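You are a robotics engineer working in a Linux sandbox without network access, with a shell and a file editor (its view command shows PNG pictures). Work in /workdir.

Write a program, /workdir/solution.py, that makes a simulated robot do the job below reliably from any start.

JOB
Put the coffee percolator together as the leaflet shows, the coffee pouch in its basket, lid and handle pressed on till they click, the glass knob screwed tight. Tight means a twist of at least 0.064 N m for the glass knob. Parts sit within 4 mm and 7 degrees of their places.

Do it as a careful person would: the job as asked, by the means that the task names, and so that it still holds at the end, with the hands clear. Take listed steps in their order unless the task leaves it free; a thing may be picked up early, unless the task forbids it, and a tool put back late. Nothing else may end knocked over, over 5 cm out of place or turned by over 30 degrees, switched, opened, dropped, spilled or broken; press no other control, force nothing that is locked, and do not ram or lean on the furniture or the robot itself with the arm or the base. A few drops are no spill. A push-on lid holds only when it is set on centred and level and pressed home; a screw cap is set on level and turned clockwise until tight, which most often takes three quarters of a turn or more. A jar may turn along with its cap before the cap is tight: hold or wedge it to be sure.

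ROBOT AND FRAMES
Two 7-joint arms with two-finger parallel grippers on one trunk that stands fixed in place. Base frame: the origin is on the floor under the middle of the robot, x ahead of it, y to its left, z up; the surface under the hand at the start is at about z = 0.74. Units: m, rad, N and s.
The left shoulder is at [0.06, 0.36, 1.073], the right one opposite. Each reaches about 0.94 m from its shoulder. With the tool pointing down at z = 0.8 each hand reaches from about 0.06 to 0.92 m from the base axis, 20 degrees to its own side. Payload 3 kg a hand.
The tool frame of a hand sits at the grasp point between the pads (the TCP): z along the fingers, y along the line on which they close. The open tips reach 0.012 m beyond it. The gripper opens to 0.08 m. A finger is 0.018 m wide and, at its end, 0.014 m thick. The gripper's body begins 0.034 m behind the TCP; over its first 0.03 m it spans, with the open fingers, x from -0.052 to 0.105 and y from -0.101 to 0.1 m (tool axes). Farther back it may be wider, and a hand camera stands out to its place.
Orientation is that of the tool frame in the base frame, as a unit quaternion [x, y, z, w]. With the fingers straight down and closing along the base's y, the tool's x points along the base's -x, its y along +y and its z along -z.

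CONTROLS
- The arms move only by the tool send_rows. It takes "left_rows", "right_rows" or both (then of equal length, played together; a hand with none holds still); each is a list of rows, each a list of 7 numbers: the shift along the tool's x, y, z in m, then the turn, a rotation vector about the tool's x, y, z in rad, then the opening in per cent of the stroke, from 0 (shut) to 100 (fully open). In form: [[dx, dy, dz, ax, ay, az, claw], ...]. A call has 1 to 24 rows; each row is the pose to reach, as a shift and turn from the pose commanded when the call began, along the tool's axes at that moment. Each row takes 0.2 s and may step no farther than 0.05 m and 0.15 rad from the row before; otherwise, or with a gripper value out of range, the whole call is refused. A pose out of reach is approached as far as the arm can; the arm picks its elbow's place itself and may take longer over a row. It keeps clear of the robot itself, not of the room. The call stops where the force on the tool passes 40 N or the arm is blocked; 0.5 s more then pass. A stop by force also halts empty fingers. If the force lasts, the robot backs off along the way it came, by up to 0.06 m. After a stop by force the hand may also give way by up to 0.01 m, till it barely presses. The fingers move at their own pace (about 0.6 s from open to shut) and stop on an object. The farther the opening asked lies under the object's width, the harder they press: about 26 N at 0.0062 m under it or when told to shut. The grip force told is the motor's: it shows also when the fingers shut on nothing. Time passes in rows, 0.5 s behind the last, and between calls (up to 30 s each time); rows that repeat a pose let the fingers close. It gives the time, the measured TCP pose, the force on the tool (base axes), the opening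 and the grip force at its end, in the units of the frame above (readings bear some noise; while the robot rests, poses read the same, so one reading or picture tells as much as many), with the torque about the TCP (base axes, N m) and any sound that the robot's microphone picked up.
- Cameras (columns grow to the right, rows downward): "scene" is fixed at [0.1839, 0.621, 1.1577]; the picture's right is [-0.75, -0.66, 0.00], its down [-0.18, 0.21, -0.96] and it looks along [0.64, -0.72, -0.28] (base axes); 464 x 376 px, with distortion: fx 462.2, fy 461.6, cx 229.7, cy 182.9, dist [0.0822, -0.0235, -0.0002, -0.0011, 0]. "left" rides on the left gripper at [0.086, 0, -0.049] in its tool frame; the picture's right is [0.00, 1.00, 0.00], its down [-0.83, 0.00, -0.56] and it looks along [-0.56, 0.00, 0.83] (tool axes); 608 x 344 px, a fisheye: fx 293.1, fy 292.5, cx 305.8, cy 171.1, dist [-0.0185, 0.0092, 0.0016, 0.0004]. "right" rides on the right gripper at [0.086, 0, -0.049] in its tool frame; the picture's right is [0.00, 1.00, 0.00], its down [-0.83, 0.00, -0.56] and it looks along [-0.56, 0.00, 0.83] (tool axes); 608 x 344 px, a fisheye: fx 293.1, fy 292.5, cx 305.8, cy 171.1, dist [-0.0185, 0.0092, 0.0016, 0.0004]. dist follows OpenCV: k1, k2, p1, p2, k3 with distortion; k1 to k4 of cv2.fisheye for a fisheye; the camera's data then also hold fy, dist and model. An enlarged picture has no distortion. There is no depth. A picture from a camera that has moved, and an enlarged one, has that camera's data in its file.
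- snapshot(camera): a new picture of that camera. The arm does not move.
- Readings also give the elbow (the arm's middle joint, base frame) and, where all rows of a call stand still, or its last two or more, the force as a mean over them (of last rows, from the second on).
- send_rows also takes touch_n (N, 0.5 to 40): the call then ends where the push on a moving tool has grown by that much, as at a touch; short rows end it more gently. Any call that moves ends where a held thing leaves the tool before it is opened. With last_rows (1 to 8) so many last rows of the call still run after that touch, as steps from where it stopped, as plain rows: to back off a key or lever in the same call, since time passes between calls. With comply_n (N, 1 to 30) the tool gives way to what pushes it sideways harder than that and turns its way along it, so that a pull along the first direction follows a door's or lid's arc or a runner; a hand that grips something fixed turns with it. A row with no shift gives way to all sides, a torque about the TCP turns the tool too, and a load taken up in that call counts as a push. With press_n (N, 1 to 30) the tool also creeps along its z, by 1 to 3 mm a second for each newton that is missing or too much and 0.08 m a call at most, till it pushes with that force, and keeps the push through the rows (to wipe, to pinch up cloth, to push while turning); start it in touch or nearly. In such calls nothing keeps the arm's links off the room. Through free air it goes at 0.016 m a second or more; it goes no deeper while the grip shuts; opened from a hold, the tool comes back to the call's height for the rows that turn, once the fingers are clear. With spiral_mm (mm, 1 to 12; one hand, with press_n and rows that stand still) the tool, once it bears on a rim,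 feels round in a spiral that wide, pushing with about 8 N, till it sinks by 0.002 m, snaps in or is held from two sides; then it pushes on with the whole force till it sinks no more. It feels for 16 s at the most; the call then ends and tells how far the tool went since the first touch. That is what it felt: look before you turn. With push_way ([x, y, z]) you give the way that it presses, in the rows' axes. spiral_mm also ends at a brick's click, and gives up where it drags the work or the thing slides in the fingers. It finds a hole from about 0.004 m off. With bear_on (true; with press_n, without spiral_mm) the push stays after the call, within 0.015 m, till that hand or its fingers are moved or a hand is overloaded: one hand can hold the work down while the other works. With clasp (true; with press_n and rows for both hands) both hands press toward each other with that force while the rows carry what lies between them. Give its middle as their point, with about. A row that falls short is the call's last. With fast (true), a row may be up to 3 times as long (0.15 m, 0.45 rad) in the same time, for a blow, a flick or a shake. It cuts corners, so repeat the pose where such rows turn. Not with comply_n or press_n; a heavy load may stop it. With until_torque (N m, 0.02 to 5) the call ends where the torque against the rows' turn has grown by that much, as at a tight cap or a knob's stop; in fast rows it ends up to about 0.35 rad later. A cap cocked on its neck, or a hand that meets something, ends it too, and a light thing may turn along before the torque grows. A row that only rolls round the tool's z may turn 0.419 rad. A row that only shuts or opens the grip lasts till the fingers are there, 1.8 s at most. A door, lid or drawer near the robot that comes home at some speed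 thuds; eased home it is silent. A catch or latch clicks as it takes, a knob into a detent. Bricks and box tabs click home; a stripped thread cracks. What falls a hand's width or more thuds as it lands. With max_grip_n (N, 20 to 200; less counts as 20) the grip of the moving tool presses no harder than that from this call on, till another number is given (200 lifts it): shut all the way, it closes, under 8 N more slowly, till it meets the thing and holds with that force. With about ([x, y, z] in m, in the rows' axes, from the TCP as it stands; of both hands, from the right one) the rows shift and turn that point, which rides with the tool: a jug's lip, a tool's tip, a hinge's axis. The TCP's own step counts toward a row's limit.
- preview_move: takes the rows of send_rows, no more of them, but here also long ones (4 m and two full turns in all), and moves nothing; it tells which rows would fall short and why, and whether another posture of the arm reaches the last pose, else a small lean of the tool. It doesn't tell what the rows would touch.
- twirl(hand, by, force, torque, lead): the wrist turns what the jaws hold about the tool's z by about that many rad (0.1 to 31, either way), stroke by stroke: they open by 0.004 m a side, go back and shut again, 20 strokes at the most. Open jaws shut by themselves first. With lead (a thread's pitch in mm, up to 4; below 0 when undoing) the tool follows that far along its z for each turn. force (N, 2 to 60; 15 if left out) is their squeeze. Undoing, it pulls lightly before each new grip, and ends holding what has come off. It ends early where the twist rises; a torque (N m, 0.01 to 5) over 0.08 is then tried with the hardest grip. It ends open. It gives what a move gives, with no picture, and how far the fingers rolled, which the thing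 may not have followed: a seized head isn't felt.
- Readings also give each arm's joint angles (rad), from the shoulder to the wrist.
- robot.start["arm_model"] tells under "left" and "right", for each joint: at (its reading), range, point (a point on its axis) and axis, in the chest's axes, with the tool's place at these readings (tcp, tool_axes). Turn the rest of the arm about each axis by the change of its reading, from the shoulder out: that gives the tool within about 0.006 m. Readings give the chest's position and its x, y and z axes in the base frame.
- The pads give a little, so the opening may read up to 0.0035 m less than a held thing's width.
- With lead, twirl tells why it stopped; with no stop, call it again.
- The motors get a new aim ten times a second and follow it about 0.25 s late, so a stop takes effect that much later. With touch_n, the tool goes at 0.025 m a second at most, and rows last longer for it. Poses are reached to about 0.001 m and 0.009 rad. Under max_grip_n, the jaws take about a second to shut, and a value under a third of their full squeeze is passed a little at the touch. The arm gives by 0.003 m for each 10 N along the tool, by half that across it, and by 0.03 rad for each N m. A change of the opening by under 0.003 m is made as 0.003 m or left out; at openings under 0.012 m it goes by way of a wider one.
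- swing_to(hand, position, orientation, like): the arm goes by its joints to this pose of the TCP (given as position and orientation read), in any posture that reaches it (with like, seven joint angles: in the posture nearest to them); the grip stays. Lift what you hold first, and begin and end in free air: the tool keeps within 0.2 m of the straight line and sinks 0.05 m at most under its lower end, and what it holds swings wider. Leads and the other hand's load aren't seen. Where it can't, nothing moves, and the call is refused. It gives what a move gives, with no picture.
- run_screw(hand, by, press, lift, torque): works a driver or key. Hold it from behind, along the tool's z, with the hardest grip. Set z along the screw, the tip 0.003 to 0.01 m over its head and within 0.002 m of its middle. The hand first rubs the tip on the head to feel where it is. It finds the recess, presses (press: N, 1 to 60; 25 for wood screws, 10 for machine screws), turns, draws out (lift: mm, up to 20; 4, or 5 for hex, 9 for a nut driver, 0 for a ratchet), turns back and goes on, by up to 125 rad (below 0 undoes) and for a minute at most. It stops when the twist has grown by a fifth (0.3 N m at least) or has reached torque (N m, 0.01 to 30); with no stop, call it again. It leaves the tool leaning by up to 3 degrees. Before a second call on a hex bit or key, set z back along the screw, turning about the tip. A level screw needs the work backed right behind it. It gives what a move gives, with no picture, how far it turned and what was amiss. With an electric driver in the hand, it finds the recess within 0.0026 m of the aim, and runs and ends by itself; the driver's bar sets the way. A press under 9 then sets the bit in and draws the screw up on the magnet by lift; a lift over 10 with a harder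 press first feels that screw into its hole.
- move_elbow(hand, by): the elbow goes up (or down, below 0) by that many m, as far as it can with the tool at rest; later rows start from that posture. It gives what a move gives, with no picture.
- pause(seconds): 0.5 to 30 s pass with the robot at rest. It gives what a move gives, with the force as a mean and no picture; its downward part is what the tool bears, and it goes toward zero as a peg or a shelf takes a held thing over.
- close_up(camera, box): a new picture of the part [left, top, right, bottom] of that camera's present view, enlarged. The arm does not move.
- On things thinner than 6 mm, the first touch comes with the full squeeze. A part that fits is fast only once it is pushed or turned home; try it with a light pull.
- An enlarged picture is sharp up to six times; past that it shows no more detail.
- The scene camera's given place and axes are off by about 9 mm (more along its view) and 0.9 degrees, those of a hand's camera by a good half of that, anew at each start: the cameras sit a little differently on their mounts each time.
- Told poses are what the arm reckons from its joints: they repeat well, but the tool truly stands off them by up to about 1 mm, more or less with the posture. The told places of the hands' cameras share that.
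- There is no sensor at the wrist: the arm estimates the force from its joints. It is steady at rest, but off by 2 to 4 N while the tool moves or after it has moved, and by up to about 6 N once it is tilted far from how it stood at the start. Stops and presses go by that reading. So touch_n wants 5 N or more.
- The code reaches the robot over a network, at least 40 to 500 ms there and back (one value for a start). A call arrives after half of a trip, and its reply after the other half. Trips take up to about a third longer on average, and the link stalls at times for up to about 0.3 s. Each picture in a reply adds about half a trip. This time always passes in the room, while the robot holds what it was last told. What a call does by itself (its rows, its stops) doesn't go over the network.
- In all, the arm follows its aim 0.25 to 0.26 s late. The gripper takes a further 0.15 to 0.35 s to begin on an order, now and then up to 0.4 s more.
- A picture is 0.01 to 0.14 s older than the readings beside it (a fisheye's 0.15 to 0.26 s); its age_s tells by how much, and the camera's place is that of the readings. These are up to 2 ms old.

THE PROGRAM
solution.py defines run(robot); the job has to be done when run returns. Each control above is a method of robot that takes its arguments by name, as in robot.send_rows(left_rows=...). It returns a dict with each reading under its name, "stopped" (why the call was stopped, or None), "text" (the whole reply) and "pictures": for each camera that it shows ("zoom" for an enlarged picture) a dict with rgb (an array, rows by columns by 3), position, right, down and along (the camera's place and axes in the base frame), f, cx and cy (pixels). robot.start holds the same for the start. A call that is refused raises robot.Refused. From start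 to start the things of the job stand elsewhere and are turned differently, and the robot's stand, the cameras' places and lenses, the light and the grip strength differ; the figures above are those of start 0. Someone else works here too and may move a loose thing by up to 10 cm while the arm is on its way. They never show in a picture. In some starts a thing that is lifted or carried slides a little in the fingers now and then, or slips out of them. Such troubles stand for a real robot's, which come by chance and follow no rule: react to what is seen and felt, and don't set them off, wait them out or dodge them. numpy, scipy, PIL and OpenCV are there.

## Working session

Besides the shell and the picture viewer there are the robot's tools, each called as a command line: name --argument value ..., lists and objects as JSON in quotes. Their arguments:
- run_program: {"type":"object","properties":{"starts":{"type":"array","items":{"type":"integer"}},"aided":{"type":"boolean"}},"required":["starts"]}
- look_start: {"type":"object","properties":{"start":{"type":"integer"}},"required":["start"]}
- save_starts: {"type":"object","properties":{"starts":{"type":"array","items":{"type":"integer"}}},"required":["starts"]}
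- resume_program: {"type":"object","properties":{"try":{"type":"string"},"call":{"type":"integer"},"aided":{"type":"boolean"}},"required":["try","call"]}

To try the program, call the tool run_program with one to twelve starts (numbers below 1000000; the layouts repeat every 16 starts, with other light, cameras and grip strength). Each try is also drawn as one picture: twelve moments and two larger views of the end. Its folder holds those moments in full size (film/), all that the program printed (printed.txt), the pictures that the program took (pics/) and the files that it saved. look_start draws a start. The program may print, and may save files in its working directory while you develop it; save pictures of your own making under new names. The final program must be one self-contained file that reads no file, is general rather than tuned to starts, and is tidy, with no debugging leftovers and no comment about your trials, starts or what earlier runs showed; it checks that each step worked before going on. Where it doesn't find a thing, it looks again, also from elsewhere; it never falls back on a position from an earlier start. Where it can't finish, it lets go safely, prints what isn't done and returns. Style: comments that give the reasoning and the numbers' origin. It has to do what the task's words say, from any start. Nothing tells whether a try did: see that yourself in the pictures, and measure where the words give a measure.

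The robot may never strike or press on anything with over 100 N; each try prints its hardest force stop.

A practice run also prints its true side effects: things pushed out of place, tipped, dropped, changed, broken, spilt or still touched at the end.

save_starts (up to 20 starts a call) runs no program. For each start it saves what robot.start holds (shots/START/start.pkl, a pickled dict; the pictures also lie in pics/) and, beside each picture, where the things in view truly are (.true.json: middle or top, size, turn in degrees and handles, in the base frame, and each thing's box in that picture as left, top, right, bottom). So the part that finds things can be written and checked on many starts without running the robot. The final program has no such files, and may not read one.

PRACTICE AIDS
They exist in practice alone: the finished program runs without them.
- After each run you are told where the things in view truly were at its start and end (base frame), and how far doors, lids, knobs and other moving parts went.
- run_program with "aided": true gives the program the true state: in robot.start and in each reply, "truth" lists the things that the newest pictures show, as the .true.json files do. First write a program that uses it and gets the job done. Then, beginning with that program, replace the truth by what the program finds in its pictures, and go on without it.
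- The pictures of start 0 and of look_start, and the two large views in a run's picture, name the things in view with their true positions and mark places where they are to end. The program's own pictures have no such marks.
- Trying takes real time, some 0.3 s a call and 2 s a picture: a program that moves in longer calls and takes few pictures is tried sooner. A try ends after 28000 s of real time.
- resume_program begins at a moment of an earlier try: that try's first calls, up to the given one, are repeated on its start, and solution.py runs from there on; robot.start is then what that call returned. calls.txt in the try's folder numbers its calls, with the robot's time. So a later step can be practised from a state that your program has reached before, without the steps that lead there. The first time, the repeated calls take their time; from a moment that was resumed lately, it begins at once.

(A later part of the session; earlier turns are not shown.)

```bash
cd /workdir && sed -n 700,1130p solution.py
```

```text
        a hand that points away from the shoulder by over 43 degrees."""
        outward = pose.axes[:, 2] @ heading(self.azimuth(pose.position))
        return self.spare_reach(pose) > 5 * MM and outward < np.sin(np.radians(43))

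    def within_reach(self, pose, spare):
        """The pose, drawn back toward the shoulder if it leaves less reach than this to spare."""
        return pose.moved(min(0.0, self.spare_reach(pose) - spare) * heading(self.azimuth(pose.position)))

    def works_at(self, pot):
        """Whether it can hold the longest part upright over a pot here, with reach to spare."""
        return self.spare_reach(Pose(pot.along(POT.shape.height + STEM.grip + 0.03), 0.0)) > 0.02

    def skin(self, pose, opening):
        """Points on hand and forearm. The elbow is always up, so the straight line from the
        wrist to the shoulder is the lowest that the forearm can be."""
        wrist = self.wrist(pose)
        balls = [wrist + FOREARM + k * 0.06 * unit(self.shoulder - wrist) for k in range(4)]
        return np.vstack([pose.outward(hand_skin(round(opening, 3))), *balls])

    def body(self, pose):
        """The same with the load."""
        if not self.part:
            return self.skin(pose, self.opening)
        return np.vstack([self.skin(pose, self.span), pose.outward(self.load)])

    # -- moves

    def send(self, poses, **options):
        """One call through these poses. The rows count from the measured pose while the arm
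        adds them to the commanded one, so each call also takes out the error of the last."""
        rows = [[*self.pose.inward(pose.position), *Rotation.from_matrix(self.pose.axes.T @ pose.axes).as_rotvec(),
                 100 * self.opening / 0.08] for pose in poses]
        reply = self.robot.send_rows(**{self.name + "_rows": np.array(rows).tolist()}, **options)
        self.read(reply)
        return reply

    def follow(self, goals, step=0.04):
        """Go through free air by way of these poses, in calls of at most 24 rows."""
        goals, end = list(goals), goals[-1]
        for _ in range(10):
            rows, last = [], self.pose
            while goals and len(rows) < 24:
                rows += last.way_to(goals[0], step)
                last = goals.pop(0) if len(rows) <= 24 else last
            stopped = self.send(rows[:24])["stopped"]
            if stopped:
                raise Mishap(f"the {self.name} arm stopped: {stopped}")
            if not goals and np.linalg.norm(self.pose.position - end.position) < 4 * MM:
                return
            goals = goals or [end]
        raise Mishap(f"the {self.name} arm fell short")

    def settle(self, goal, tolerance):
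        """Go to a pose close by, exactly; with a load, it is its foot that counts. Play in the
        joints leaves some 0.5 mm after each move, by chance, so it may take a few tries."""
        point = self.hold.foot if self.part else np.zeros(3)
        self.follow([goal], 0.02)
        for _ in range(6):
            if gap(self.pose.outward(point), goal.outward(point)) < tolerance:
                return
            self.send([self.pose.putting(point, goal.outward(point))])

    def feel(self, z, force=8, step=4 * MM):
        """Go straight down to this height of the TCP, or till the push has grown by force. The
        reading is off by up to 4 N on the move, so less than twice that would stop on nothing."""
        rows = self.pose.way_to(replace(self.pose, position=at_height(self.pose.position, z)), step)
        for first in range(0, len(rows), 24):
            if self.send(rows[first:first + 24], touch_n=force)["stopped"]:
                break

    def rise(self, height):
        self.follow([self.within_reach(self.pose.moved(height * UP), 0.003)], 0.02)

    def unwind(self):
        """Back to the posture of the start, with the elbow up. The arm picks its elbow's place
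        itself, and over many moves that drifts till a joint is at its end."""
        self.read(self.robot.swing_to(hand=self.name, position=self.pose.position.tolist(),
                                      orientation=Rotation.from_matrix(self.pose.axes).as_quat().tolist(),
                                      like=list(self.robot.start["arm_model"][self.name]["at"])))

    def set_jaws(self, opening, **options):
        self.opening = opening
        self.send([self.pose], **options)

    def grip(self, part, place, skin, span):
        """Shut on the part, which is that wide there. The soft pouch gets the lightest grip."""
        self.set_jaws(0.0, max_grip_n=20 if part is POUCH else 200)
        # By the task the pads give by 3.5 mm, and the pouch gives by a tenth of its width.
        if not -0.0035 - span / 10 < self.width - span < 0.003 or self.width < 0.001:
            raise Mishap(f"the fingers shut on {self.width / MM:.0f} mm, which isn't the {part.name}")
        self.note_grip(part, place, skin, span)

    def note_grip(self, part, place, skin, span):
        self.part, self.taken, self.span = part, self.pose, span
        self.note_hold(place, skin)

    def note_hold(self, place, skin):
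        self.hold, self.load = Place(self.pose.inward(place.foot), place.axis @ self.pose.axes), self.pose.inward(skin)

    def held(self, pose=None):
        """Where the load is, with the hand where it is or at this pose."""
        pose = pose or self.pose
        return Place(pose.outward(self.hold.foot), pose.axes @ self.hold.axis)

    def upright(self, foot, yaw):
        """The pose that holds the part upright with its foot at this point."""
        x, y, z = self.hold.axis
        return Pose(foot, yaw, np.arctan2(-x, -z), np.arcsin(y)).putting(self.hold.foot, foot)

    def release(self):
        self.part = None
        self.set_jaws(gape(self.span))

    # -- pictures

    def zoom(self, box):
        """A view of this box of the camera's picture."""
        picture = self.robot.close_up(camera=self.name, box=[int(edge) for edge in box])["pictures"]["zoom"]
        return View(picture, self.mount, hand_screen(self.pose, self.width))

    def rest(self):
        """A fisheye's picture is up to 0.26 s old and the arm still swings after a move."""
        self.read(self.robot.pause(seconds=0.5))

    def look(self, points, margin):
        """An enlarged picture of these points with a margin round them."""
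        x, y, z = ((self.pose.inward(points) - CAMERA) @ CAMERA_AXES.T).T
        # A fisheye puts a point as far from the picture's middle as its angle from the axis.
        pixels = self.lens["f"] * np.arctan2(np.hypot(x, y), z)[:, None] * unit(np.column_stack([x, y]))
        low, high = pixels.min(axis=0), pixels.max(axis=0)
        size = np.array(self.lens["rgb"].shape[1::-1])
        # Under 29 pixels to each side the picture would be enlarged over six times.
        half = np.clip((high - low).max() / 2 + self.lens["f"] * margin / z.mean(), 29, size.min() / 2)
        centre = np.clip((low + high) / 2 + [self.lens["cx"], self.lens["cy"]], half, size - half)
        return self.zoom([*(centre - half), *(centre + half)])


def gape(span):
    """How far the jaws open round a thing this wide: 8 mm to each side."""
    return min(0.08, span + 0.016)


# ----------------------------------------------------------------------------------- table


class Relief:
    """How high some points stand over the table, as a map, grown by a margin."""

    CELL, CORNER, SIZE = 3 * MM, np.array([0.2, -0.9]), np.array([330, 560])

    def __init__(self, points, margin):
        heights = np.zeros(self.SIZE[::-1], np.float32)
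        x, y = np.clip(np.round(self.cells(points)).astype(int), 0, self.SIZE - 1).T
        np.maximum.at(heights, (y, x), points[:, 2] - TABLE + margin)
        self.heights = cv2.dilate(heights, disc((margin + SKIN / 2) / self.CELL))

    def cells(self, points):
        return (points[:, :2] - self.CORNER) / self.CELL

    def headroom(self, points):
        """How far these points could go down before one meets something."""
        return (points[:, 2] - TABLE - sample(self.heights, self.cells(points))).min()


@dataclass(frozen=True)
class Grasp:
    """direct: held like this, the part can go on to the pot or, if it has fallen, be stood up."""
    arm: Arm
    pose: Pose
    opening: float
    direct: bool
    cost: float


# The hand's tilts. Beyond them the camera or the box behind the palm comes down to the table.
TILTS = np.radians([0, 10, -10, 18, -18, 26, -26, 34, -34, -42])
# What it costs to pass other things this close, and to set a part down and take it anew.
CROWDING = ((0.02, 0.0), (0.01, 1.0), (0.005, 3.0), (0.002, 12.0))
RELAY = 6.0
BETWEEN = np.array([0.64, 0.0])  # the middle of where both hands reach, pointing down
# How far over the table from its shoulder a hand gets: pointing down, leaning, and with the stem.
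NEAR, FAR, FARTHEST = 0.79, 0.87, 0.97


def awkwardness(arm, pose, tilt, play):
    """Best is a hand at this tilt with reach to spare, little play between jaws and part, and
    the wrist not wound up."""
    return (5 * abs(pose.tilt - tilt) + 10 * abs(pose.roll) + 50 * max(0, 0.05 - arm.spare_reach(pose)) + 50 * play
            + 0.3 * abs(pose.yaw - arm.azimuth(pose.position)))


def wall_grips(arm, pot, height):
    """The ways to hold the open pot, with one finger inside. Near the rim its wall is 48.2 mm
    out and leans by 0.048 rad. Like the next two, this gives poses and openings."""
    for yaw, side, tilt in product(arm.yaws(pot.foot), (1, -1), TILTS[:5]):
        wall = pot.along(height) + 0.0482 * heading(yaw + side * np.pi / 2)
        yield Pose(wall, yaw, tilt, 0.048 * side), gape(POT.width)


def standing_grips(arm, part, place, tilts):
    """A leaning hand holds the part higher up, so that the pads' corners keep as clear as ever."""
    for yaw, tilt in product(arm.yaws(place.foot), tilts):
        pose = Pose(np.zeros(3), yaw, tilt)
        rise = -pose.outward(pad_corners(0))[:, 2].min() - TIPS
        yield pose.moved(place.along(part.grip + rise)), gape(part.width)


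def lying_grips(arm, part, place, *choices):
    """The choices are: how far from its foot it is taken; the hand's yaw against its axis, which
    may be askew since the jaws turn it as they shut; the hand's tilt; and its roll."""
    yaws = arm.yaws(place.foot)
    for along, spin, tilt, roll in product(*choices):
        yaw = yaws.mean() + wrap(bearing(place.axis) + spin - yaws.mean())
        # Askew, the pads meet it by their edges, up to 17 mm from the TCP. If one of them passes
        # its end, the other one flicks it away.
        if yaws[0] <= yaw <= yaws[-1] and min(along, part.shape.height - along) > 0.008 + 0.032 * abs(np.sin(spin)):
            pose, opening = Pose(place.along(along), yaw, tilt, roll), gape(part.width) + 0.03 * abs(np.sin(spin))
            rise = max(-3 * MM, TABLE + 2 * MM - pose.outward(pad_corners(opening))[:, 2].min())
            yield pose.moved(rise / pose.axes[2, 2] * pose.axes[:, 2]), opening


def hoeing(hold, yaw, point):
    """The pose that holds the stem out like a hoe, with the lower edge of its foot at the point.
    The hand leans as far as it can, 42 degrees; the foot's cone then stands about upright."""
    pose = Pose(np.zeros(3), yaw, np.radians(42))
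    down = pose.inward(-UP)
    return pose.putting(hold.foot + STEM.shape.radius * unit(down - (down @ hold.axis) * hold.axis), point)


@lru_cache(maxsize=None)
def pad_corners(opening):
    return np.array([corner for box in hand_boxes(opening)[:2] for corner in product(*box.T)])


class Table:
    """What is known to stand where, and the ways and grips that keep clear of it."""

    def __init__(self, arms):
        self.arms = arms
        self.places = {}  # of the pot and of the parts that lie loose
        self.yaw = 0.0    # of the pot's pin
        self.fitted = []
        self.walls = np.zeros((0, 3))  # the tops of all else: leaflet, stove, other people's things
        self.strangers = Relief(self.walls, 0.0)  # the walls as they were before anything could fall
        self.front = 0.0
        self.duds = []    # sightings that a close look didn't bear out

    def without(self, part):
        table = copy(self)
        table.places = {other: place for other, place in self.places.items() if other is not part}
        return table

    def seat(self, part):
        """The part's place on the pot."""
        out = PIN_OUT if part is HANDLE else 0.0
        return Place(self.places[POT].along(part.seat) + out * heading(self.yaw), UP)

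    def skin(self, part):
        skins = [part.shape.surface(self.places[part])]
        if part is POT:
            skins += [self.tube_skin(), *(inner.shape.surface(self.seat(inner)) for inner in self.fitted)]
        return np.vstack(skins)

    def tube_skin(self):
        centres, _, radii = tubes(self.places[POT], self.yaw)
        return np.vstack([centres + radii * way for way in (UP, -UP, *ring(1, 0, 8))])

    def obstacles(self):
        return np.vstack([self.walls, *(self.skin(part) for part in self.places)])

    def distance(self, points):
        """The level distance from the nearer shoulder."""
        return np.min([gap(points, arm.shoulder) for arm in self.arms], axis=0)

    def screens(self):
        return [part.shape.screen(place) for part, place in self.places.items()]

    # -- from wide views

    def survey(self, views):
        """Find the front edge, the pot, the loose parts and the walls anew."""
        self.front = np.median([front_edge(view) for view in views])
        spots = TABLE_SPOTS[TABLE_SPOTS[:, 0] > self.front]
        spots = spots[self.distance(spots) < FARTHEST]
        self.places, covered = {}, [np.zeros(view.light.shape[:2], np.float32) for view in views]
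        # A small part looks like a piece of a big one, so the big ones claim their pixels first.
        # Sightings with under 0.6 of their edges, and fallen parts, have to wait for a second round.
        for fallen, part in product((False, True), (POT, LID, BASKET, STEM, POUCH, PLATE, KNOB, HANDLE, SPRING)):
            if part in self.fitted or part in self.places:
                continue
            seen = [(view, place) for view, mask in zip(views, covered)
                    for place in sightings(view, mask, part, spots, fallen)]
            place = max((replace(place, match=self.credit(part, view, place, seen)) for view, place in seen),
                        key=lambda place: place.match, default=None)
            if not place or place.match < (0.3 if fallen or part is POT else 0.6):
                continue
            if part is POT:
                self.yaw = pot_yaw(views, place)
            self.places[part] = at_rest(part, place)
            covered = [np.maximum(mask, view.silhouette(self.skin(part))) for view, mask in zip(views, covered)]
        self.walls = walls(views, covered, self.front)

    def credit(self, part, view, place, seen):
        """A sighting counts for more where another view has it too, and for less where it has
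        misled before or where something else has stood from the start."""
        def same(other):
            return gap(middle(part, place), middle(part, other)) < 0.02

        second = max((other.match for source, other in seen if source is not view and same(other)), default=0.0)
        doubts = sum(name is part and same(dud) for name, dud in self.duds)
        doubts += self.strangers.headroom(at_height(middle(part, place), TABLE)[None]) < 0
        return (place.match + second / 2) * 0.6 ** doubts

    def sure_of(self, part):
        """Whether it was sighted well enough. Nothing else looks like the pot, even with its lid on."""
        return part in self.places and self.places[part].match > (0.5 if part is POT else 0.75)

    # -- plans

    def handhold(self, part):
        """What the fingers shut on to take the part: the closed pot goes by its lid or knob."""
        return self.fitted[-1] if part is POT and LID in self.fitted else part

    def direct_grips(self, arm, part):
        """The ways to hold a part so that it can go on to the pot or, if it has fallen, be stood
        up; and the ways to hold the pot."""
        place, top = self.places[part], self.handhold(part)
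        if top is POT:  # with the basket in, only the tips find room, 2.5 mm over the plate
            return wall_grips(arm, place, PLATE.seat + 4.5 * MM + TIPS if BASKET in self.fitted else POT.grip)
        if part is POT:
            return standing_grips(arm, top, self.seat(top), TILTS)
        # To come upright, a lying part has to have its top on the camera's side. The handle is
        # fitted by the right hand, held level. The others are stood on the table, which the hand
        # only gets near enough to if it leans the other way now.
        if part is HANDLE:
            fits = place.lies() and arm.name == "right"
            return lying_grips(arm, part, place, [part.waist], [np.pi], [0], [0]) if fits else ()
        if place.lies():
            return lying_grips(arm, part, place, [part.waist], [np.pi], TILTS[TILTS > 0.3], [0])
        fits = POT in self.places and arm.works_at(self.places[POT])
        return standing_grips(arm, part, place, [0]) if fits else ()

    def relay_grips(self, arm, part):
        """The ways to hold a part just to move it."""
        place = self.places[part]
        if part is POT:
            return ()
        if not place.lies():
            return standing_grips(arm, part, place, TILTS)
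        # A long part in a tight spot may have to be taken by an end, askew, or with a rolled hand.
        ends = [share * part.shape.height for share in (0.27, 0.85) if part in (STEM, HANDLE)]
        spins = np.add.outer([0, np.pi], [0, 0.25, -0.25, 0.5, -0.5]).ravel()
        return lying_grips(arm, part, place, [part.waist, *ends], spins, TILTS, (0, 0.2, -0.2))

    def offers(self, part, direct):
        """The grasps that are in reach, cheapest first, before crowding is counted."""
        snug = gape(self.handhold(part).width)
        tilt = max(TILTS) if direct and part is not HANDLE and self.places[part].lies() else 0.0
        grips, extra = (self.direct_grips, 0.0) if direct else (self.relay_grips, RELAY)
        grasps = [Grasp(arm, pose, opening, direct, extra + awkwardness(arm, pose, tilt, opening - snug))
                  for arm in self.arms if arm.calibrated
                  for pose, opening in grips(arm, part) if arm.reaches(pose)]
        return sorted(grasps, key=lambda grasp: grasp.cost)

    def grasp(self, part, limit=np.inf, relay=True):
        """The cheapest way to take the part that is clear and costs less than limit, or None."""
        best, reliefs = None, []
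        for direct in (True, False):
            for offer in self.offers(part, direct) if direct or relay and limit > RELAY else ():
                if offer.cost >= limit:
                    break
                if not reliefs:
                    points = self.without(part).obstacles()
                    points = np.vstack([points, self.tube_skin()]) if part is POT else points
                    reliefs = [(Relief(points, margin), extra) for margin, extra in CROWDING]
                skin = offer.arm.skin(offer.pose, offer.opening)
                cost = offer.cost + next((extra for relief, extra in reliefs if relief.headroom(skin) > 0), np.inf)
                if cost < limit:
                    best, limit = replace(offer, cost=cost), cost
        return best

    def outliers(self):
        """The loose parts that only a leaning hand gets at, if any does. The stem, which is to
        rake them in, doesn't count."""
        return [part for part, place in self.places.items()
                if part not in (POT, STEM) and self.distance(middle(part, place)) > NEAR]

    def stroke(self, arm, part):
        """The poses between which this hand, holding the stem, draws in a part that is about as
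        far off as the fingers get, or farther; or None. The foot passes 5 mm over the table."""
        centre = at_height(middle(part, self.places[part]), TABLE + 5 * MM)
        if part not in self.outliers() or self.distance(centre) < FAR - 0.02:
            return None
        hold = Place(STEM.grip * UP, -UP) if STEM in self.places else arm.hold
        hoe = STEM.shape.surface(hold)
        own, others = Relief(self.skin(part), 2 * MM), Relief(self.without(STEM).without(part).obstacles(), 2 * MM)
        for aside in sorted(np.linspace(-0.8, 0.8, 17), key=abs):
            yaw = arm.azimuth(centre) + aside
            behind = (hoeing(hold, yaw, centre + out * heading(yaw)) for out in np.arange(0, 0.2, 2 * MM))
            start = next(pose for pose in behind if own.headroom(pose.outward(hoe)) > 0)
            end = hoeing(hold, yaw, centre - (gap(centre, arm.shoulder) - FAR + 0.04) * heading(yaw))
            bodies = (np.vstack([arm.skin(pose, STEM.width), pose.outward(hoe)]) for pose in end.way_to(start, 0.01))
            if arm.reaches(start) and all(others.headroom(body) > 0 for body in bodies):
                return start, end
        return None

    def rakes(self, part):
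        """Whether the hand that would take the stem can draw the part in with it."""
        grasp = STEM in self.places and not self.places[STEM].lies() and self.grasp(STEM, relay=False)
        return grasp and self.stroke(grasp.arm, part)

    def served(self, which=all):
        """Whether all hands, or any, work at the pot."""
        return which(arm.works_at(self.places[POT]) for arm in self.arms)

    def room(self):
        """How far the loose parts keep from the pot's axis."""
        return min((gap(self.places[POT].foot, place.along(end)) for part, place in self.places.items()
                    if part is not POT for end in (0, part.shape.height)), default=np.inf)

    def crowd(self):
        """The loose parts that lie between the hands, from the middle outward."""
        apart = {part: gap(middle(part, place), BETWEEN) for part, place in self.places.items() if part is not POT}
        return sorted((part for part in apart if apart[part] < 0.2), key=apart.get)

    def movable(self, part, test):
        """Whether the part can be taken and set down such that the table then passes the test."""
        grasp = self.grasp(part)
        if not grasp:
            return False
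        arm = copy(grasp.arm)
```

```bash
cd /workdir && sed -n 1130,1500p solution.py
```

```text
        arm = copy(grasp.arm)
        arm.pose = grasp.pose
        arm.note_grip(part, self.places[part], self.skin(part), self.handhold(part).width)
        return self.without(part).berth(arm, arm.pose, arm.pose.position, test) is not None

    def berth(self, arm, model, wish, suits):
        """A pose like the model, as near as can be to a wished point, that sets the held part on
        a free spot such that suits approves of the table as it would then be. Or None."""
        part, relief = arm.part, Relief(self.obstacles(), 0.015)
        centre, lies = middle(part, arm.hold), arm.held(model).lies()
        # Down till the part stands on the table, or the hand is 2 mm over it.
        lowest = min(model.outward(arm.load)[:, 2].min(), arm.skin(model, arm.span)[:, 2].min() - 2 * MM)
        # The table is known to be there before the robot, and between the things that stand on it.
        sides = [-0.25, 0.25, arm.taken.outward(centre)[1], *(place.foot[1] for place in self.places.values())]
        spots = at_height([0.72, 0.0], model.outward(centre)[2] + TABLE - lowest) + grid((0.18, 0.6, 0), 0.015)
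        spots = spots[(spots[:, 1] > min(sides) - 0.05) & (spots[:, 1] < max(sides) + 0.01)]
        for spot in spots[np.argsort(gap(spots, wish))]:
            for yaw in sorted(arm.yaws(spot), key=lambda yaw: abs(yaw - model.yaw)):
                pose = replace(model, yaw=yaw).putting(centre, spot)
                load = pose.outward(arm.load)
                base = load[load[:, 2] < load[:, 2].min() + 0.03]
                if relief.headroom(load) < -3 * MM or base[:, 0].min() < self.front + 0.015:
                    break
                if arm.reaches(pose) and relief.headroom(arm.skin(pose, gape(arm.span))) > -3 * MM:
                    if suits(self.after(arm, pose)):
                        return pose
                    if not lies:  # it stands the same at any yaw
                        break
        return None

    def after(self, arm, pose):
        """The table as it is once the held part has been let go at this pose."""
        table = copy(self)
        table.places = {**self.places, arm.part: at_rest(arm.part, replace(arm.held(pose), match=1.0))}
        if arm.part is POT:
            table.yaw += pose.yaw - arm.taken.yaw
        return table

    def route(self, arm, goal):
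        """The way to the goal, each pose raised till hand and load are clear. A load stays low,
        so that it takes no harm if it slips; an empty hand goes over the top of any part."""
        relief = Relief(self.obstacles(), 0.015)
        poses = [arm.pose, *arm.pose.way_to(goal, 0.02)]
        needs = np.array([pose.position[2] + 0.01 - relief.headroom(arm.body(pose)) for pose in poses])
        end = max(goal.position[2], needs[-1])
        if not arm.part:
            needs = np.maximum(needs, TABLE + KNOB.seat + KNOB.shape.height + 0.02)
        # The arm cuts corners, so it is up a step early and stays up a step late.
        apart = np.abs(np.subtract.outer(*[np.arange(len(poses))] * 2))
        heights = (needs - 0.03 * np.maximum(apart - 1, 0)).max(axis=1)
        heights = np.maximum(heights, [min(poses[0].position[2], pose.position[2]) for pose in poses])
        return [arm.within_reach(replace(pose, position=at_height(pose.position, z)), 0.004)
                for pose, z in zip([poses[0], *poses, goal, goal], [heights[0], *heights, heights[-1], end])]


def front_edge(view):
    """The x of the table's front edge: the best straight line across the view near the robot."""
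    line = np.array([0.52, view.eye[1], TABLE]) + grid((0, 0.12, 0), 6 * MM)
    shifts = grid((0.08, 0, 0), 2 * MM)
    return line[0, 0] + shifts[view.support(line, np.tile([0, 1, 0], (len(line), 1)), shifts, 4 * MM).argmax(), 0]


def walls(views, covered, front):
    """The tops of whatever is neither table nor a known part. Each such patch counts as a convex
    block, as high as the level at which the views see wood through it."""
    unknown = [view.grey * (1 - cv2.dilate(known, disc(8))) for view, known in zip(views, covered)]
    bare = [1 - cv2.morphologyEx(view.grey, cv2.MORPH_CLOSE, disc(10)) for view in views]

    def seen(masks, points):
        return np.any([(sample(mask, view.pixels(points)) > 0.5) & view.shows(points)
                       for view, mask in zip(views, masks)], axis=0)

    spots = np.array([0.8, -0.1, TABLE]) + grid((0.3, 0.78, 0), 6 * MM)  # all that a hand can pass over
    rising = (spots[:, 0] > front + 0.01) & seen(unknown, spots) & ~seen(bare, spots)
    taken = rising.astype(np.uint8).reshape(len(np.unique(spots[:, 0])), -1)
    for _ in range(13):  # to 1.0 m, the top of the leaflet
        spots[rising, 2] += 0.02
        rising[rising] = ~seen(bare, spots[rising])
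    for outline in cv2.findContours(taken, cv2.RETR_EXTERNAL, cv2.CHAIN_APPROX_SIMPLE)[0]:
        inside = cv2.fillConvexPoly(np.zeros_like(taken), cv2.convexHull(outline), 1).ravel() > 0
        spots[inside, 2] = spots[inside, 2].max()
        if spots[inside, 0].min() > 0.8 and spots[inside, 2].max() > 0.95:
            # What stands so tall at the back is a leaflet. It leans back by 30 degrees; 26 are counted on.
            depth = 6 * MM * np.cumsum(inside.reshape(taken.shape), axis=0).ravel()
            spots[inside, 2] = np.minimum(spots[inside, 2], TABLE + 0.02 + 2 * depth[inside])
    return spots[spots[:, 2] > TABLE]


# ------------------------------------------------------------------------------------- job


SEEN = 0.35         # a close look finds at least this share of the edges of a part that is there
SEATED = 0.8        # on the pot it takes more: what lies under a part has up to 0.7 of its edges
HOVER = 0.07        # from this high over its grip, a part is in the middle of the hand's picture
OVER_POT = 0.99     # the same height for the top of the pot
# What is wished for when a thing is set down, and what will do: how far the parts keep from
# the pot's axis, and how much the next grasp costs.
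ROOMS = (0.16, 0.145, 0.13, 0.115, 0.1, 0.0)
LIMITS = (1.3, RELAY, np.inf)
# The right hand brings the handle level from its own side, so the pin is to face that way.
HANDLE_YAW = np.radians(-105)
STROKE = 2.4        # of the wrist on the knob: as much as fits slowly into the rows of one call


def below(z):
    """A screen for all that lies under this height."""
    return lambda points, eye: points[:, 2] < z


class Job:
    def __init__(self, robot):
        self.robot = robot
        self.arms = self.left, self.right = Arm(robot, "left"), Arm(robot, "right")
        self.table = Table(self.arms)
        # numpy raises ValueError where a picture holds nothing to measure.
        self.troubles = (Mishap, robot.Refused, ValueError)

    def clicked(self):
        return self.left.clicked or self.right.clicked

    # -- getting about

    def park(self, arm):
        """Before its shoulder and over everything, out of the other arm's way."""
        home = Pose(np.array([0.45, 0.43 * arm.side, 1.06]), 0.0)
        if np.linalg.norm(arm.pose.position - home.position) > 0.01:
            arm.follow(self.table.route(arm, home))
            arm.unwind()

    def go(self, arm, goal):
        """To the goal, or as low over it as is clear."""
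        self.park(self.left if arm is self.right else self.right)
        arm.follow(self.table.route(arm, goal))

    def descend(self, arm, z):
        """Down to a height at which nothing should be in the way."""
        if arm.pose.position[2] > z + MM:
            arm.feel(z)
        if arm.pose.position[2] > z + 3 * MM:
            raise Mishap(f"the {arm.name} hand met something on its way down")

    def by_nearness(self):
        """The arms, the one nearer to the pot first."""
        return sorted(self.arms, key=lambda arm: gap(arm.shoulder, self.table.places[POT].foot))

    def yaw_at_pot(self, arm, wish, spare=0):
        """The nearest yaw that the hand can take there, with spare steps left to turn clockwise."""
        return min(arm.yaws(self.table.places[POT].foot)[spare:], key=lambda yaw: abs(wrap(yaw - wish)))

    # -- looking

    def search(self, *parts):
        """Look over the whole table, and from other places too till the pot and these parts are
        found for sure. From 35 cm up, four views that are 23 cm apart show most of it twice."""
        table, views = self.table, []
        for x, shift in ((0.67, 0.0), (0.62, 0.11), (0.70, -0.08)):
            for arm, ys in ((self.left, (0.27, 0.04)), (self.right, (-0.19, -0.42))):
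                for y in ys:
                    self.go(arm, arm.within_reach(Pose(np.array([x, y + shift, 1.09]), 0.0, -0.25), 0.02))
                    arm.rest()
                    height, width = arm.lens["rgb"].shape[:2]
                    views.append(arm.zoom([(width - height) / 2, 0, (width + height) / 2, height]))
            table.survey(views)
            if all(part in table.fitted or table.sure_of(part) for part in (POT, *parts)):
                break
        if POT not in table.places:
            raise Mishap("the pot is nowhere to be seen")

    def look_in_pot(self, part):
        """Settle whether the part is in its place. One that slipped may have dropped there."""
        if part not in self.table.fitted:
            self.table.fitted.append(part)
        if self.is_seated(self.by_nearness()[0], part):
            self.table.places.pop(part, None)
        else:
            self.table.fitted.remove(part)

    def calibrate(self, arm):
        """The cameras sit up to 6 mm off their told places, and the bores leave half a
        millimetre. The pot's rim, seen from all sides and two heights, tells the error."""
        pot, views = self.table.places[POT], []
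        for spin, z, x, y in ((0, 1.04, 0, 0.06), (0, 1.04, 0, -0.06), (0, 0.95, 0, 0), (1.4, 0.98, 0.03, 0),
                              (2.8, 0.95, 0, 0), (2.8, 1.04, 0.03, 0), (1.4, 1.04, 0, 0)):
            pose = Pose(at_height(pot.foot, z), arm.azimuth(pot.foot) - arm.side * spin)
            self.go(arm, arm.within_reach(pose.moved(pose.axes @ [x, y, 0]), 0.02))
            arm.rest()
            views.append(arm.look(pot.foot + RIM, 0.012))
        mount, pot, miss = calibrate(views, POT.shape, pot, [below(TABLE + POT.grip)])
        if miss > 1.5 * MM:
            raise Mishap(f"the {arm.name} camera's views of the pot differ by {miss / MM:.0f} mm")
        arm.mount, arm.calibrated, self.table.places[POT] = mount, True, pot

    def find(self, arm, part):
        """Measure a part on the table from where the hand is."""
        place = self.table.places[part]
        arm.rest()
        view = arm.look(part.shape.surface(place), 0.015)
        if part is POT:
            self.find_pot(view)
            return self.table.places[POT]
        centre, screens = middle(part, place), self.table.without(part).screens()
        spans = (0.015, 0.015, 0.01 if part is STEM and place.lies() else 0.0)

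        def best(guesses):
            """In a near tie, as between the two ends of the spring, it lies as was thought."""
            results = [locate([view], part.shape, guess, spans, 0.08 if guess.lies() else 0.0, screens)
                       for guess in guesses]
            return max(results, key=lambda result: result.match + 0.03 * result.axis @ place.axis)

        # From afar, a lying part has ends that look alike and a rough bearing, and the small
        # spring looks the same any way up. Seen as it truly is, it has 0.9 of its edges.
        spins = np.add.outer([0, np.pi], [0, 0.12, -0.12]).ravel() if place.lies() else [0]
        found = best(place.turned(spin, centre) for spin in spins)
        if part is SPRING and found.match < 0.86:
            found = best([found, *(rest.moved(at_height(centre, TABLE)) for rest in resting_places(part, True))])
        # Stray edges pass more easily for those of a rough part, and wood grain for the handle's.
        if found.match < (0.55 if part in ROUGH else 0.5 if part is HANDLE else SEEN):
            self.table.duds.append((part, place))
            raise Mishap(f"the {part.name} is not where it was seen")
        self.table.places[part] = at_rest(part, found)
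        return self.table.places[part]

    def find_pot(self, view, screens=()):
        """Measure the pot by its rim, or by the lid that covers it. The height is left as
        measured: the errors of a view drop out between things that were measured in it."""
        table = self.table
        top = LID if LID in table.fitted else POT
        if KNOB in table.fitted:
            screens = [*screens, KNOB.shape.screen(table.seat(KNOB))]
        found = locate([view], top.shape, table.seat(top), (0.012, 0.012, 2 * MM),
                       screens=[below(TABLE + POT.grip), *screens])
        if found.match < SEEN:
            raise Mishap(f"the {top.name} is not where it was seen")
        table.places[POT] = at_rest(POT, found)
        return Place(found.along(-top.seat), UP)

    def measure_load(self, arm):
        """Measure the held part, which may have slid in the fingers or swung round between the
        pads. Near the pot and the table the hand has room to make up for a lean of 0.1 rad."""
        part, guess = arm.part, arm.held()
        view = arm.look(part.shape.surface(guess), 0.012)
        if part in ROUGH:
            # Only its line of sight is sure. The fingers take a part within 1.5 mm, so one that
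            # seems nearer to the camera than that has slid down.
            held = locate([view], part.shape, guess, (0.014, 0.014, 0))
            sight, level = middle(part, held) - view.eye, heading(arm.pose.yaw)
            held = held.moved(sight * max(0.0, (guess.foot - held.foot) @ level - 1.5 * MM) / (sight @ level))
        else:
            swung = (arm.held(replace(arm.pose, tilt=arm.pose.tilt + swing)) for swing in np.linspace(-0.45, 0.45, 7))
            held = max((locate([view], part.shape, place, (8 * MM, 8 * MM, 0.01), 0.04) for place in swung),
                       key=lambda place: place.match)
        if held.match >= SEEN:
            arm.note_hold(held, part.shape.surface(held))
        if held.match < SEEN or held.axis @ guess.axis < np.cos(0.1):
            raise Mishap(f"the {part.name} hangs askew in the fingers")

    def is_seated(self, arm, part):
        """Look, if need be from a second side, whether the part sits in its place."""
        table = self.table
        for swing in (0.0, 2.0):
            yaw = self.yaw_at_pot(arm, (table.yaw + np.pi if part is HANDLE else arm.pose.yaw) + swing)
            # The deeper it lies in the pot, the steeper the look has to be.
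            over = at_height(table.seat(part).foot, OVER_POT) + (0.03 if part in (STEM, SPRING) else 0) * heading(yaw)
            self.go(arm, arm.within_reach(Pose(over, yaw), 0.01))
            arm.rest()
            try:
                pot = self.find_pot(arm.look(table.places[POT].foot + RIM, 0.012))
            except Mishap:
                continue
            seat = table.seat(part).moved((pot.foot[2] - TABLE) * UP)
            screens = [other.shape.screen(table.seat(other)) for other in (POT, *table.fitted) if other is not part]
            # A rough part's height shows only as a shift, and so does the handle's, seen end on.
            rise, lean = (0.0, 0.0) if part in (*ROUGH, HANDLE) else (6 * MM, 0.05)
            view = arm.look(part.shape.surface(seat), 0.012)
            found = locate([view], part.shape, seat, (5 * MM, 5 * MM, rise), lean, screens)
            # After a click there is no doubt that it is there. The 7 degrees and 4 mm are the task's.
            if (found.match > (SEEN if self.clicked() else SEATED) and found.axis[2] > np.cos(np.radians(7))
                    and np.linalg.norm(middle(part, found) - middle(part, seat)) < 4 * MM):
                return True
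        return False

    # -- taking and setting down

    def pick(self, part, relay=True):
        """Take the part in the best way there is, and tell which that was. Without relay, any
        direct grasp is preferred."""
        for _ in range(5):
            if part not in self.table.places:
                raise Mishap(f"the {part.name} is nowhere to be seen")
            grasp = self.table.grasp(part, relay=relay) or self.table.grasp(part)
            if not grasp:
                self.make_room(part)
                continue
            arm, guess = grasp.arm, self.table.places[part]
            hover = arm.within_reach(grasp.pose.moved(HOVER * UP), 0.005)
            self.go(arm, hover)
            arm.set_jaws(grasp.opening)
            self.descend(arm, hover.position[2])
            place = self.find(arm, part)
            # The plan holds as long as the part lies within its margins.
            if (np.linalg.norm(middle(part, place) - middle(part, guess)) < 4 * MM
                    and np.linalg.norm(place.axis - guess.axis) * part.shape.height < 5 * MM):
                break
        else:
            raise Mishap(f"the {part.name} doesn't keep still")
        spin = wrap(bearing(place.axis) - bearing(guess.axis)) if place.lies() else 0.0
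        pose = replace(grasp.pose, yaw=grasp.pose.yaw + spin).putting(grasp.pose.inward(guess.foot), place.foot)
        arm.settle(pose.moved(0.045 * UP), 0.8 * MM)
        self.descend(arm, pose.position[2])
        if place.lies():  # flat pads turn it square to themselves
            way = pose.yaw if heading(pose.yaw) @ place.axis > 0 else pose.yaw + np.pi
            axis = sloping(way, np.arcsin(place.axis[2]))
            along = (pose.position - place.foot) @ place.axis
            self.table.places[part] = place = Place(place.along(along) - along * axis, axis)
        arm.grip(part, place, self.table.skin(part), self.table.handhold(part).width)
        del self.table.places[part]
        return grasp

    def set_down(self, arm, model, wish, *tests):
        """Put the held part, with the hand as in the model pose, on the free spot nearest to the
        wished one that passes the first test that any spot passes."""
        part, table = arm.part, self.table
        berth = next(filter(None, (table.berth(arm, model, wish, test) for test in tests)), None)
        if not berth:
            raise Mishap(f"there is no room to set the {part.name} down")
        self.go(arm, berth)
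        arm.settle(replace(berth, position=at_height(berth.position, arm.pose.position[2])), MM)
        arm.feel(berth.position[2] - MM)
        if arm.pose.position[2] > berth.position[2] + 0.02:
            raise Mishap(f"something is under the {part.name}")
        after = table.after(arm, arm.pose)
        table.places, table.yaw = after.places, after.yaw
        arm.release()
        arm.rise(0.05)

    def move_aside(self, things, test):
        """Move the first of these things that can be put where the table passes the test, and
        leave as much room round the pot as there is. Tells whether one could be."""
        table = self.table
        for thing in things:
            def passes(after):
                return test(after) and after.grasp(thing)

            if table.movable(thing, passes):
                arm = self.pick(thing).arm
                self.set_down(arm, arm.taken, BETWEEN if thing is POT else arm.taken.position,
                              *(lambda after, room=room: after.room() > room and passes(after) for room in ROOMS))
                return True
        return False

    def rake(self, part):
        """Draw the part in with the stem's foot, slowly, so that it neither tips nor rolls away."""
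        table, arm = self.table, self.pick(STEM, relay=False).arm

        def plan():
            stroke = table.stroke(arm, part)
            if not stroke:
                raise Mishap(f"the stem doesn't get behind the {part.name}")
            return stroke

        self.go(arm, plan()[0])
        self.find(arm, part)
        self.measure_load(arm)
        start, end = plan()
        arm.settle(replace(start, position=at_height(start.position, arm.pose.position[2])), MM)
        self.descend(arm, start.position[2])
        arm.follow([end], 4 * MM)
        table.places[part] = table.places[part].moved(end.position - start.position)
        arm.rise(0.07)
        self.set_down(arm, arm.taken, arm.taken.position, lambda after: after.grasp(STEM))
```

```bash
cd /workdir && sed -n 1500,1853p solution.py
```

```text
    def unblock(self, part, opens, hands=any):
        """Move a loose part or, failing that, the pot, such that the table passes the test opens
        and that all hands, or any, still work at the pot. Tells whether one could be."""
        table = self.table
        others = [other for other in (*STEPS, POT) if other is not part and other in table.places]
        return self.move_aside([other for other in others if opens(table.without(other))],
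                               lambda after: after.served(hands) and opens(after))

    def make_room(self, part):
        """For a part that no hand gets at: move what keeps the hands from it. If it is too far
        off for them, rake it in, or move what keeps the rake from it, or bring the stem over to
        the hand that is near enough."""
        table = self.table

        def rakes(after):
            return after.rakes(part)

        if not any(self.unblock(part, lambda after: after.grasp(part, limit), hands)
                   for hands, limit in ((all, 2 * RELAY), (all, np.inf), (any, np.inf))):
            strokes = STEM in table.places and any(table.stroke(arm, part) for arm in self.arms)
            if rakes(table):
                self.rake(part)
            elif not (self.unblock(part, rakes) or strokes and self.move_aside([STEM], rakes)):
                table.duds.append((part, table.places[part]))
                raise Mishap(f"no hand gets at the {part.name}")
        self.search(part)

    def place_pot(self):
        """Bring the pot to where both hands work at it, if need be after clearing the parts from
        there. Tells whether it was moved."""
        while not self.table.served():
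            if self.move_aside([POT], Table.served):
                return True
            crowd = self.table.crowd()
            if not self.move_aside(crowd, lambda after: len(after.crowd()) < len(crowd)):
                break
        return False

    def clear_sweep(self):
        """The pot turns with the knob, and its bracket would catch a handle that lies within
        0.12 m of its axis. Tells whether something was moved."""
        return (self.table.without(KNOB).room() < 0.12
                and self.move_aside([HANDLE, POT], lambda after: after.served() and after.without(KNOB).room() > 0.13))

    def relay(self, grasp, *fallbacks):
        """Set the held part down such that it can go on to the pot: within reach, and standing
        or, if it is the handle, lying. Where there is no such spot, one that passes a fallback
        test will do."""
        arm, part, model = grasp.arm, grasp.arm.part, grasp.arm.taken
        if part is HANDLE and not arm.held().lies():
            model = replace(model, tilt=-1.1)  # so steep that it lies down when it is let go
        elif grasp.direct and part is not HANDLE and arm.held().lies():
            model = arm.upright(model.position, model.yaw)
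        tests = [lambda after, limit=limit: after.grasp(part, limit, relay=False) for limit in LIMITS]
        self.set_down(arm, model, grasp.pose.position, *tests, *fallbacks)

    def draw_in(self, part):
        """Bring a far part within easy reach."""
        if self.place_pot():
            self.search(part)
        if part in self.table.outliers():
            self.relay(self.pick(part), lambda after: part not in after.outliers() and after.grasp(part),
                       lambda after: True)

    def fetch(self, part):
        """Get the part into a hand that can fit it. One that is far off or hemmed in is first
        taken with a leaning hand and set down within reach; one that has fallen is stood up."""
        for moves in range(5):
            grasp = self.pick(part, relay=moves < 2)
            if grasp.direct and grasp.arm.held().lies() == (part is HANDLE):
                return grasp.arm
            self.relay(grasp)
        raise Mishap(f"the {part.name} doesn't come within reach")

    def regrip(self, arm, part, place, yaw):
        """Take hold of a part that is on the pot: the handle with a level hand."""
        pose = Pose(place.along(part.grip), yaw, -np.pi / 2 if part is HANDLE else 0.0)
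        before = pose.moved(-0.04 * pose.axes[:, 2])
        self.go(arm, before)
        arm.set_jaws(gape(part.width))
        arm.settle(before, 0.8 * MM)
        arm.send(arm.pose.way_to(pose, 4 * MM), touch_n=8)
        arm.grip(part, place, part.shape.surface(place), part.width)

    # -- fitting

    def aim(self, arm):
        """Measure the held part and what it goes onto from one pose, and give the point for its
        foot. Whatever error the camera has left is then the same for both."""
        part, table = arm.part, self.table
        # Held 35 mm off the pot's axis, the widest part just leaves the stem's tip in sight. That
        # is on the side that it comes from: nothing is carried across the open pot.
        side = bearing(arm.taken.position - table.places[POT].foot)
        yaw = self.yaw_at_pot(arm, side, spare=5 if part is KNOB else 0)
        top = table.skin(POT)[:, 2].max()
        self.go(arm, arm.upright(at_height(table.places[POT].foot, top + 0.027) + 0.035 * heading(yaw), yaw))
        arm.rest()
        self.measure_load(arm)
        screens = [part.shape.screen(arm.held())]
        pot = self.find_pot(arm.look(table.places[POT].foot + RIM, 0.012), screens)
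        if part in (STEM, LID, KNOB):
            return pot.along(part.seat)
        stem = Place(pot.along(STEM.seat), UP)
        view = arm.look(np.array([stem.along(STEM.shape.height - k) for k in (0, 0.015)]), 0.01)
        stem = locate([view], STEM.shape, stem, (4 * MM, 4 * MM, 0), screens=[below(stem.foot[2] + 0.125), *screens])
        if stem.match < SEEN:
            raise Mishap("the stem doesn't stand in the middle of the pot")
        return stem.along(part.seat - STEM.seat)

    def lower(self, arm, seat, entry, end, step=3 * MM):
        """Bring the held part's foot exactly over the seat, just over the height at which it
        enters, and feel down to the end. Gives how high over the seat it stopped."""
        yaw = arm.pose.yaw
        arm.follow([arm.upright(at_height(seat, max(arm.held().foot[2], seat[2] + entry + 0.012)), yaw)], 0.01)
        arm.settle(arm.upright(seat + (entry + 2.5 * MM) * UP, yaw), 0.3 * MM)
        arm.feel(arm.upright(seat + end * UP, yaw).position[2], step=step)
        return arm.held().foot[2] - seat[2]

    def thread(self, arm):
        """The stem into the pot, or a part down the stem."""
        part = arm.part
        entry = (POT.shape.height if part is STEM else STEM.seat + STEM.shape.height) - part.seat
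        for _ in range(4):
            seat = self.aim(arm)
            # The spring is let go before the palm meets the stem, the pouch before the fingers
            # meet the rim. Both are well on the stem by then, and slide down the last 4 or 5 cm.
            over_rim = POT.shape.height + TIPS + 1.5 * MM - part.seat - arm.hold.foot[2]
            end = {SPRING: 0.04, POUCH: over_rim}.get(part, -MM)
            # What has gone 7 mm past the tip is on the stem: no bore's mouth is that deep.
            if self.lower(arm, seat, entry, end) < entry - 7 * MM:
                arm.release()
                return
            arm.rise(0.02)
        raise Mishap(f"the {part.name} doesn't go in")

    def press_home(self, arm):
        """Push down in small steps till it clicks. The catches take about 18 N."""
        if not self.clicked():
            arm.feel(arm.pose.position[2] - 0.04, force=26, step=MM)
        return self.clicked()

    def put_lid(self, arm):
        """Level into the pot's mouth, and home."""
        for _ in range(4):
            left = self.lower(arm, self.aim(arm), POT.shape.height - LID.seat, -2 * MM, MM)
            # On its catch it stands 1 mm high; cocked on the rim, 4 mm or more.
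            if self.clicked() or left < 2.8 * MM and self.press_home(arm):
                arm.release()
                return
            arm.rise(0.02)
        raise Mishap("the lid doesn't click home")

    def put_knob(self, arm):
        """Into the lid's neck, with a first stroke so that the thread has taken."""
        entry = LID.seat + LID.shape.height - KNOB.seat
        for _ in range(4):
            # On the thread it stands 4 mm high; on the neck's edge, 6 mm.
            if self.lower(arm, self.aim(arm), entry, 0.0, MM) < entry + 3 * MM:
                self.twist(arm, STROKE / 2)
                return
            arm.rise(0.02)
        raise Mishap("the knob doesn't go into the lid")

    def twist(self, arm, angle):
        """One clockwise stroke about the pot's axis, under a push of 10 N."""
        axis = at_height(self.table.places[POT].foot, arm.pose.position[2])
        arm.send([replace(arm.pose, yaw=arm.pose.yaw - spin).putting(arm.pose.inward(axis), axis)
                  for spin in np.linspace(0, angle, 22)[1:]], press_n=10)
        arm.release()
        arm.rise(0.04)

    def screw(self, arm):
        """The torque reading wanders by more than the 0.064 N m that the task asks for, so the
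        pot is the gauge: pushed with 10 N, it takes over 0.2 N m to turn it on the table. The
        knob is tight once it is all the way down and the pot turns along, and that also brings
        the pin round. The thread has a turn and a half of 3 mm each."""
        table, before, tight = self.table, None, False
        start = arm.yaws(table.places[POT].foot).mean() + STROKE / 2
        for _ in range(14):
            self.go(arm, Pose(at_height(table.places[POT].foot, OVER_POT), start))
            arm.rest()
            view = arm.look(table.places[POT].foot + ring(0.1, 0.09, 12), 0.005)
            pot = self.find_pot(view)
            table.yaw = pot_yaw([view], pot)
            knob = locate([arm.look(KNOB.shape.surface(table.seat(KNOB)), 0.01)], KNOB.shape,
                          Place(pot.along(KNOB.seat + 2 * MM), UP), (0, 0, 5 * MM),
                          screens=[LID.shape.screen(table.seat(LID))])
            if knob.match < 0.7:
                raise Mishap("the knob is not on the lid")
            down = knob.foot[2] - pot.foot[2] < KNOB.seat + 1.5 * MM
            tight = down and (tight or before is not None and abs(wrap(table.yaw - before)) > 0.3)
            if tight and abs(wrap(table.yaw - HANDLE_YAW)) < 0.4:
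                return
            before = table.yaw
            self.regrip(arm, KNOB, knob, start)
            self.twist(arm, min(STROKE, (table.yaw - HANDLE_YAW) % (2 * np.pi)) if tight else STROKE)
        raise Mishap("the knob doesn't get tight")

    def hold_pot(self):
        """The pin stands outside the pot's foot, so the push on the handle would tip the pot.
        The left hand bears on the lid's far side with shut fingers, 38 mm out, where it is
        16 mm high under them."""
        arm, table = self.left, self.table
        yaw = self.yaw_at_pot(arm, table.yaw)

        def touch():
            return Pose(table.seat(LID).along(0.016 + TIPS) - 0.038 * heading(yaw), yaw)

        if arm.spare_reach(touch().moved(HOVER * UP)) < 0.005:
            return
        arm.follow(table.route(arm, touch().moved(HOVER * UP)))
        arm.set_jaws(0.0)
        self.find_pot(arm.look(table.places[POT].foot + RIM, 0.012))
        arm.settle(touch().moved(0.02 * UP), MM)
        arm.feel(touch().position[2] - 4 * MM, step=2 * MM)
        arm.send([arm.pose] * 8, press_n=12, bear_on=True)

    def before_pin(self, arm, yaw):
        """From 13 cm back and 45 mm up, the camera sees the pin over the top of the handle."""
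        return arm.upright(self.table.seat(HANDLE).along(0.045) + 0.13 * heading(yaw), yaw)

    def find_pin(self, arm, yaw):
        """It takes two views, 8 cm apart, to tell how far off the thin pin is."""
        table, views = self.table, []
        seat = table.seat(HANDLE)
        for aside in (0.04, -0.04):
            arm.follow([self.before_pin(arm, yaw).moved(aside * heading(yaw + np.pi / 2))], 0.02)
            arm.rest()
            views.append(arm.look(PIN.surface(seat), 0.016))
        pin = locate(views, PIN, seat, (0.015, 0.015, MM))
        if pin.match < SEEN:
            raise Mishap("the pin is not where it was seen")
        table.yaw = bearing(pin.foot - table.places[POT].foot)
        return pin.foot

    def handle_yaw(self):
        """The level hand fits the handle from up to 45 degrees off the way the pin faces."""
        return self.table.yaw + np.clip(wrap(HANDLE_YAW - self.table.yaw), -0.8, 0.8)

    def put_handle(self, arm):
        """With the hand level, down onto the pin."""
        yaw = self.handle_yaw()
        self.go(arm, self.before_pin(arm, yaw))
        self.hold_pot()
        for _ in range(3):
            pin = self.find_pin(arm, yaw)
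            self.measure_load(arm)
            # If it hasn't gone 6 mm down the pin, it stands on top of it and has to feel round.
            if self.lower(arm, pin, PIN.height, 0.0, 2 * MM) > PIN.height - 6 * MM:
                arm.send([arm.pose] * 4, press_n=12, spiral_mm=4, push_way=(-arm.hold.axis).tolist())
            if arm.held().foot[2] - pin[2] < PIN.height - 6 * MM:
                break
            arm.rise(pin[2] + 0.045 - arm.held().foot[2])
        else:
            raise Mishap("the handle doesn't go onto the pin")
        # The smooth wood slides in the grip at about 20 N, so the shut fingers press on its top.
        over = arm.pose.moved((HANDLE.shape.height + arm.hold.foot[0] + 0.02) * UP)
        arm.release()
        if not self.clicked():
            arm.follow([over], 0.02)
            arm.set_jaws(0.0)
            self.press_home(arm)
        arm.follow([over, over.moved(0.06 * heading(yaw))], 0.02)
        if not self.clicked():
            raise Mishap("the handle doesn't click home")

    # -- the steps

    def prepare(self, pot):
        """Calibrate the cameras on the pot, and bring it to where both hands work at it."""
        near, far = self.by_nearness()
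        if not near.calibrated:
            self.calibrate(near)
        self.place_pot()
        if not far.calibrated:
            self.calibrate(far)
        self.search(pot, *STEPS)  # with the calibrated cameras, and every part, lest one pass for a stranger
        self.table.strangers = Relief(self.table.walls, 0.0)

    def fit(self, part):
        """Bring the part into its place, going on from wherever an earlier try has left it."""
        table, arm = self.table, self.by_nearness()[0]
        if part not in table.fitted:
            if self.place_pot():
                self.search(part)
            if part is KNOB and self.clear_sweep():
                self.search(part)
            arm = self.fetch(part)
        elif part in (LID, HANDLE) and not self.clicked():  # it only dropped into place
            arm, yaw = (self.right, self.handle_yaw()) if part is HANDLE else (arm, arm.pose.yaw)
            self.regrip(arm, part, table.seat(part), yaw)
            table.fitted.remove(part)
        if arm.part:
            {LID: self.put_lid, KNOB: self.put_knob, HANDLE: self.put_handle}.get(part, self.thread)(arm)
            table.fitted.append(part)
        if part is KNOB:
            self.screw(arm)
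        if not self.is_seated(arm, part):
            raise Mishap(f"the {part.name} doesn't sit in its place")

    def clear_off(self):
        """Empty the hands and park them."""
        for arm in self.arms:
            try:
                if arm.part:
                    self.set_down(arm, arm.taken, arm.taken.position, lambda after: True)
            except Mishap:  # it is gone, or it rests on something: more moves would only drag it
                arm.part = None
            # Shut jaws open only a little, since they may be inside the basket or the pot.
            width = arm.width + 0.008 if arm.opening == 0 else arm.width
            arm.set_jaws(np.clip(width, 0.03, 0.08))
        for arm in self.arms:
            self.park(arm)

    def step(self, action, part):
        """Do something with a part. After a mishap all is looked at anew, since what was known
        may be the cause. Tells whether it is done."""
        self.left.clicked = self.right.clicked = False
        for tries in range(12):
            try:
                self.clear_off()
                if tries or not self.table.sure_of(part):
                    self.search(part)
                if tries and action == self.fit and not self.table.sure_of(part):
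                    self.look_in_pot(part)
                action(part)
                return True
            except self.troubles as trouble:
                print(f"Trouble: {trouble}.")
        return False

    def withdraw(self):
        """Leave the hands empty and clear, whatever has happened."""
        for _ in range(3):
            try:
                return self.clear_off()
            except self.troubles as trouble:
                print(f"Trouble: {trouble}.")

    def run(self):
        left = list(STEPS)
        if self.step(self.prepare, POT):
            # The far parts come first: only while the stem is loose is there a rake for them.
            for part in self.table.outliers():
                self.step(self.draw_in, part)
            while left and self.step(self.fit, left[0]):
                del left[0]
        self.withdraw()
        print(f"Not fitted: {', '.join(part.name for part in left)}." if left else "The percolator is put together.")


def run(robot):
    Job(robot).run()
```

```bash
cd /workdir && cp solution.py dev/solution_059.py && rm -rf dev/src_059 && cp -r src dev/src_059
```

```text
(no output)
```

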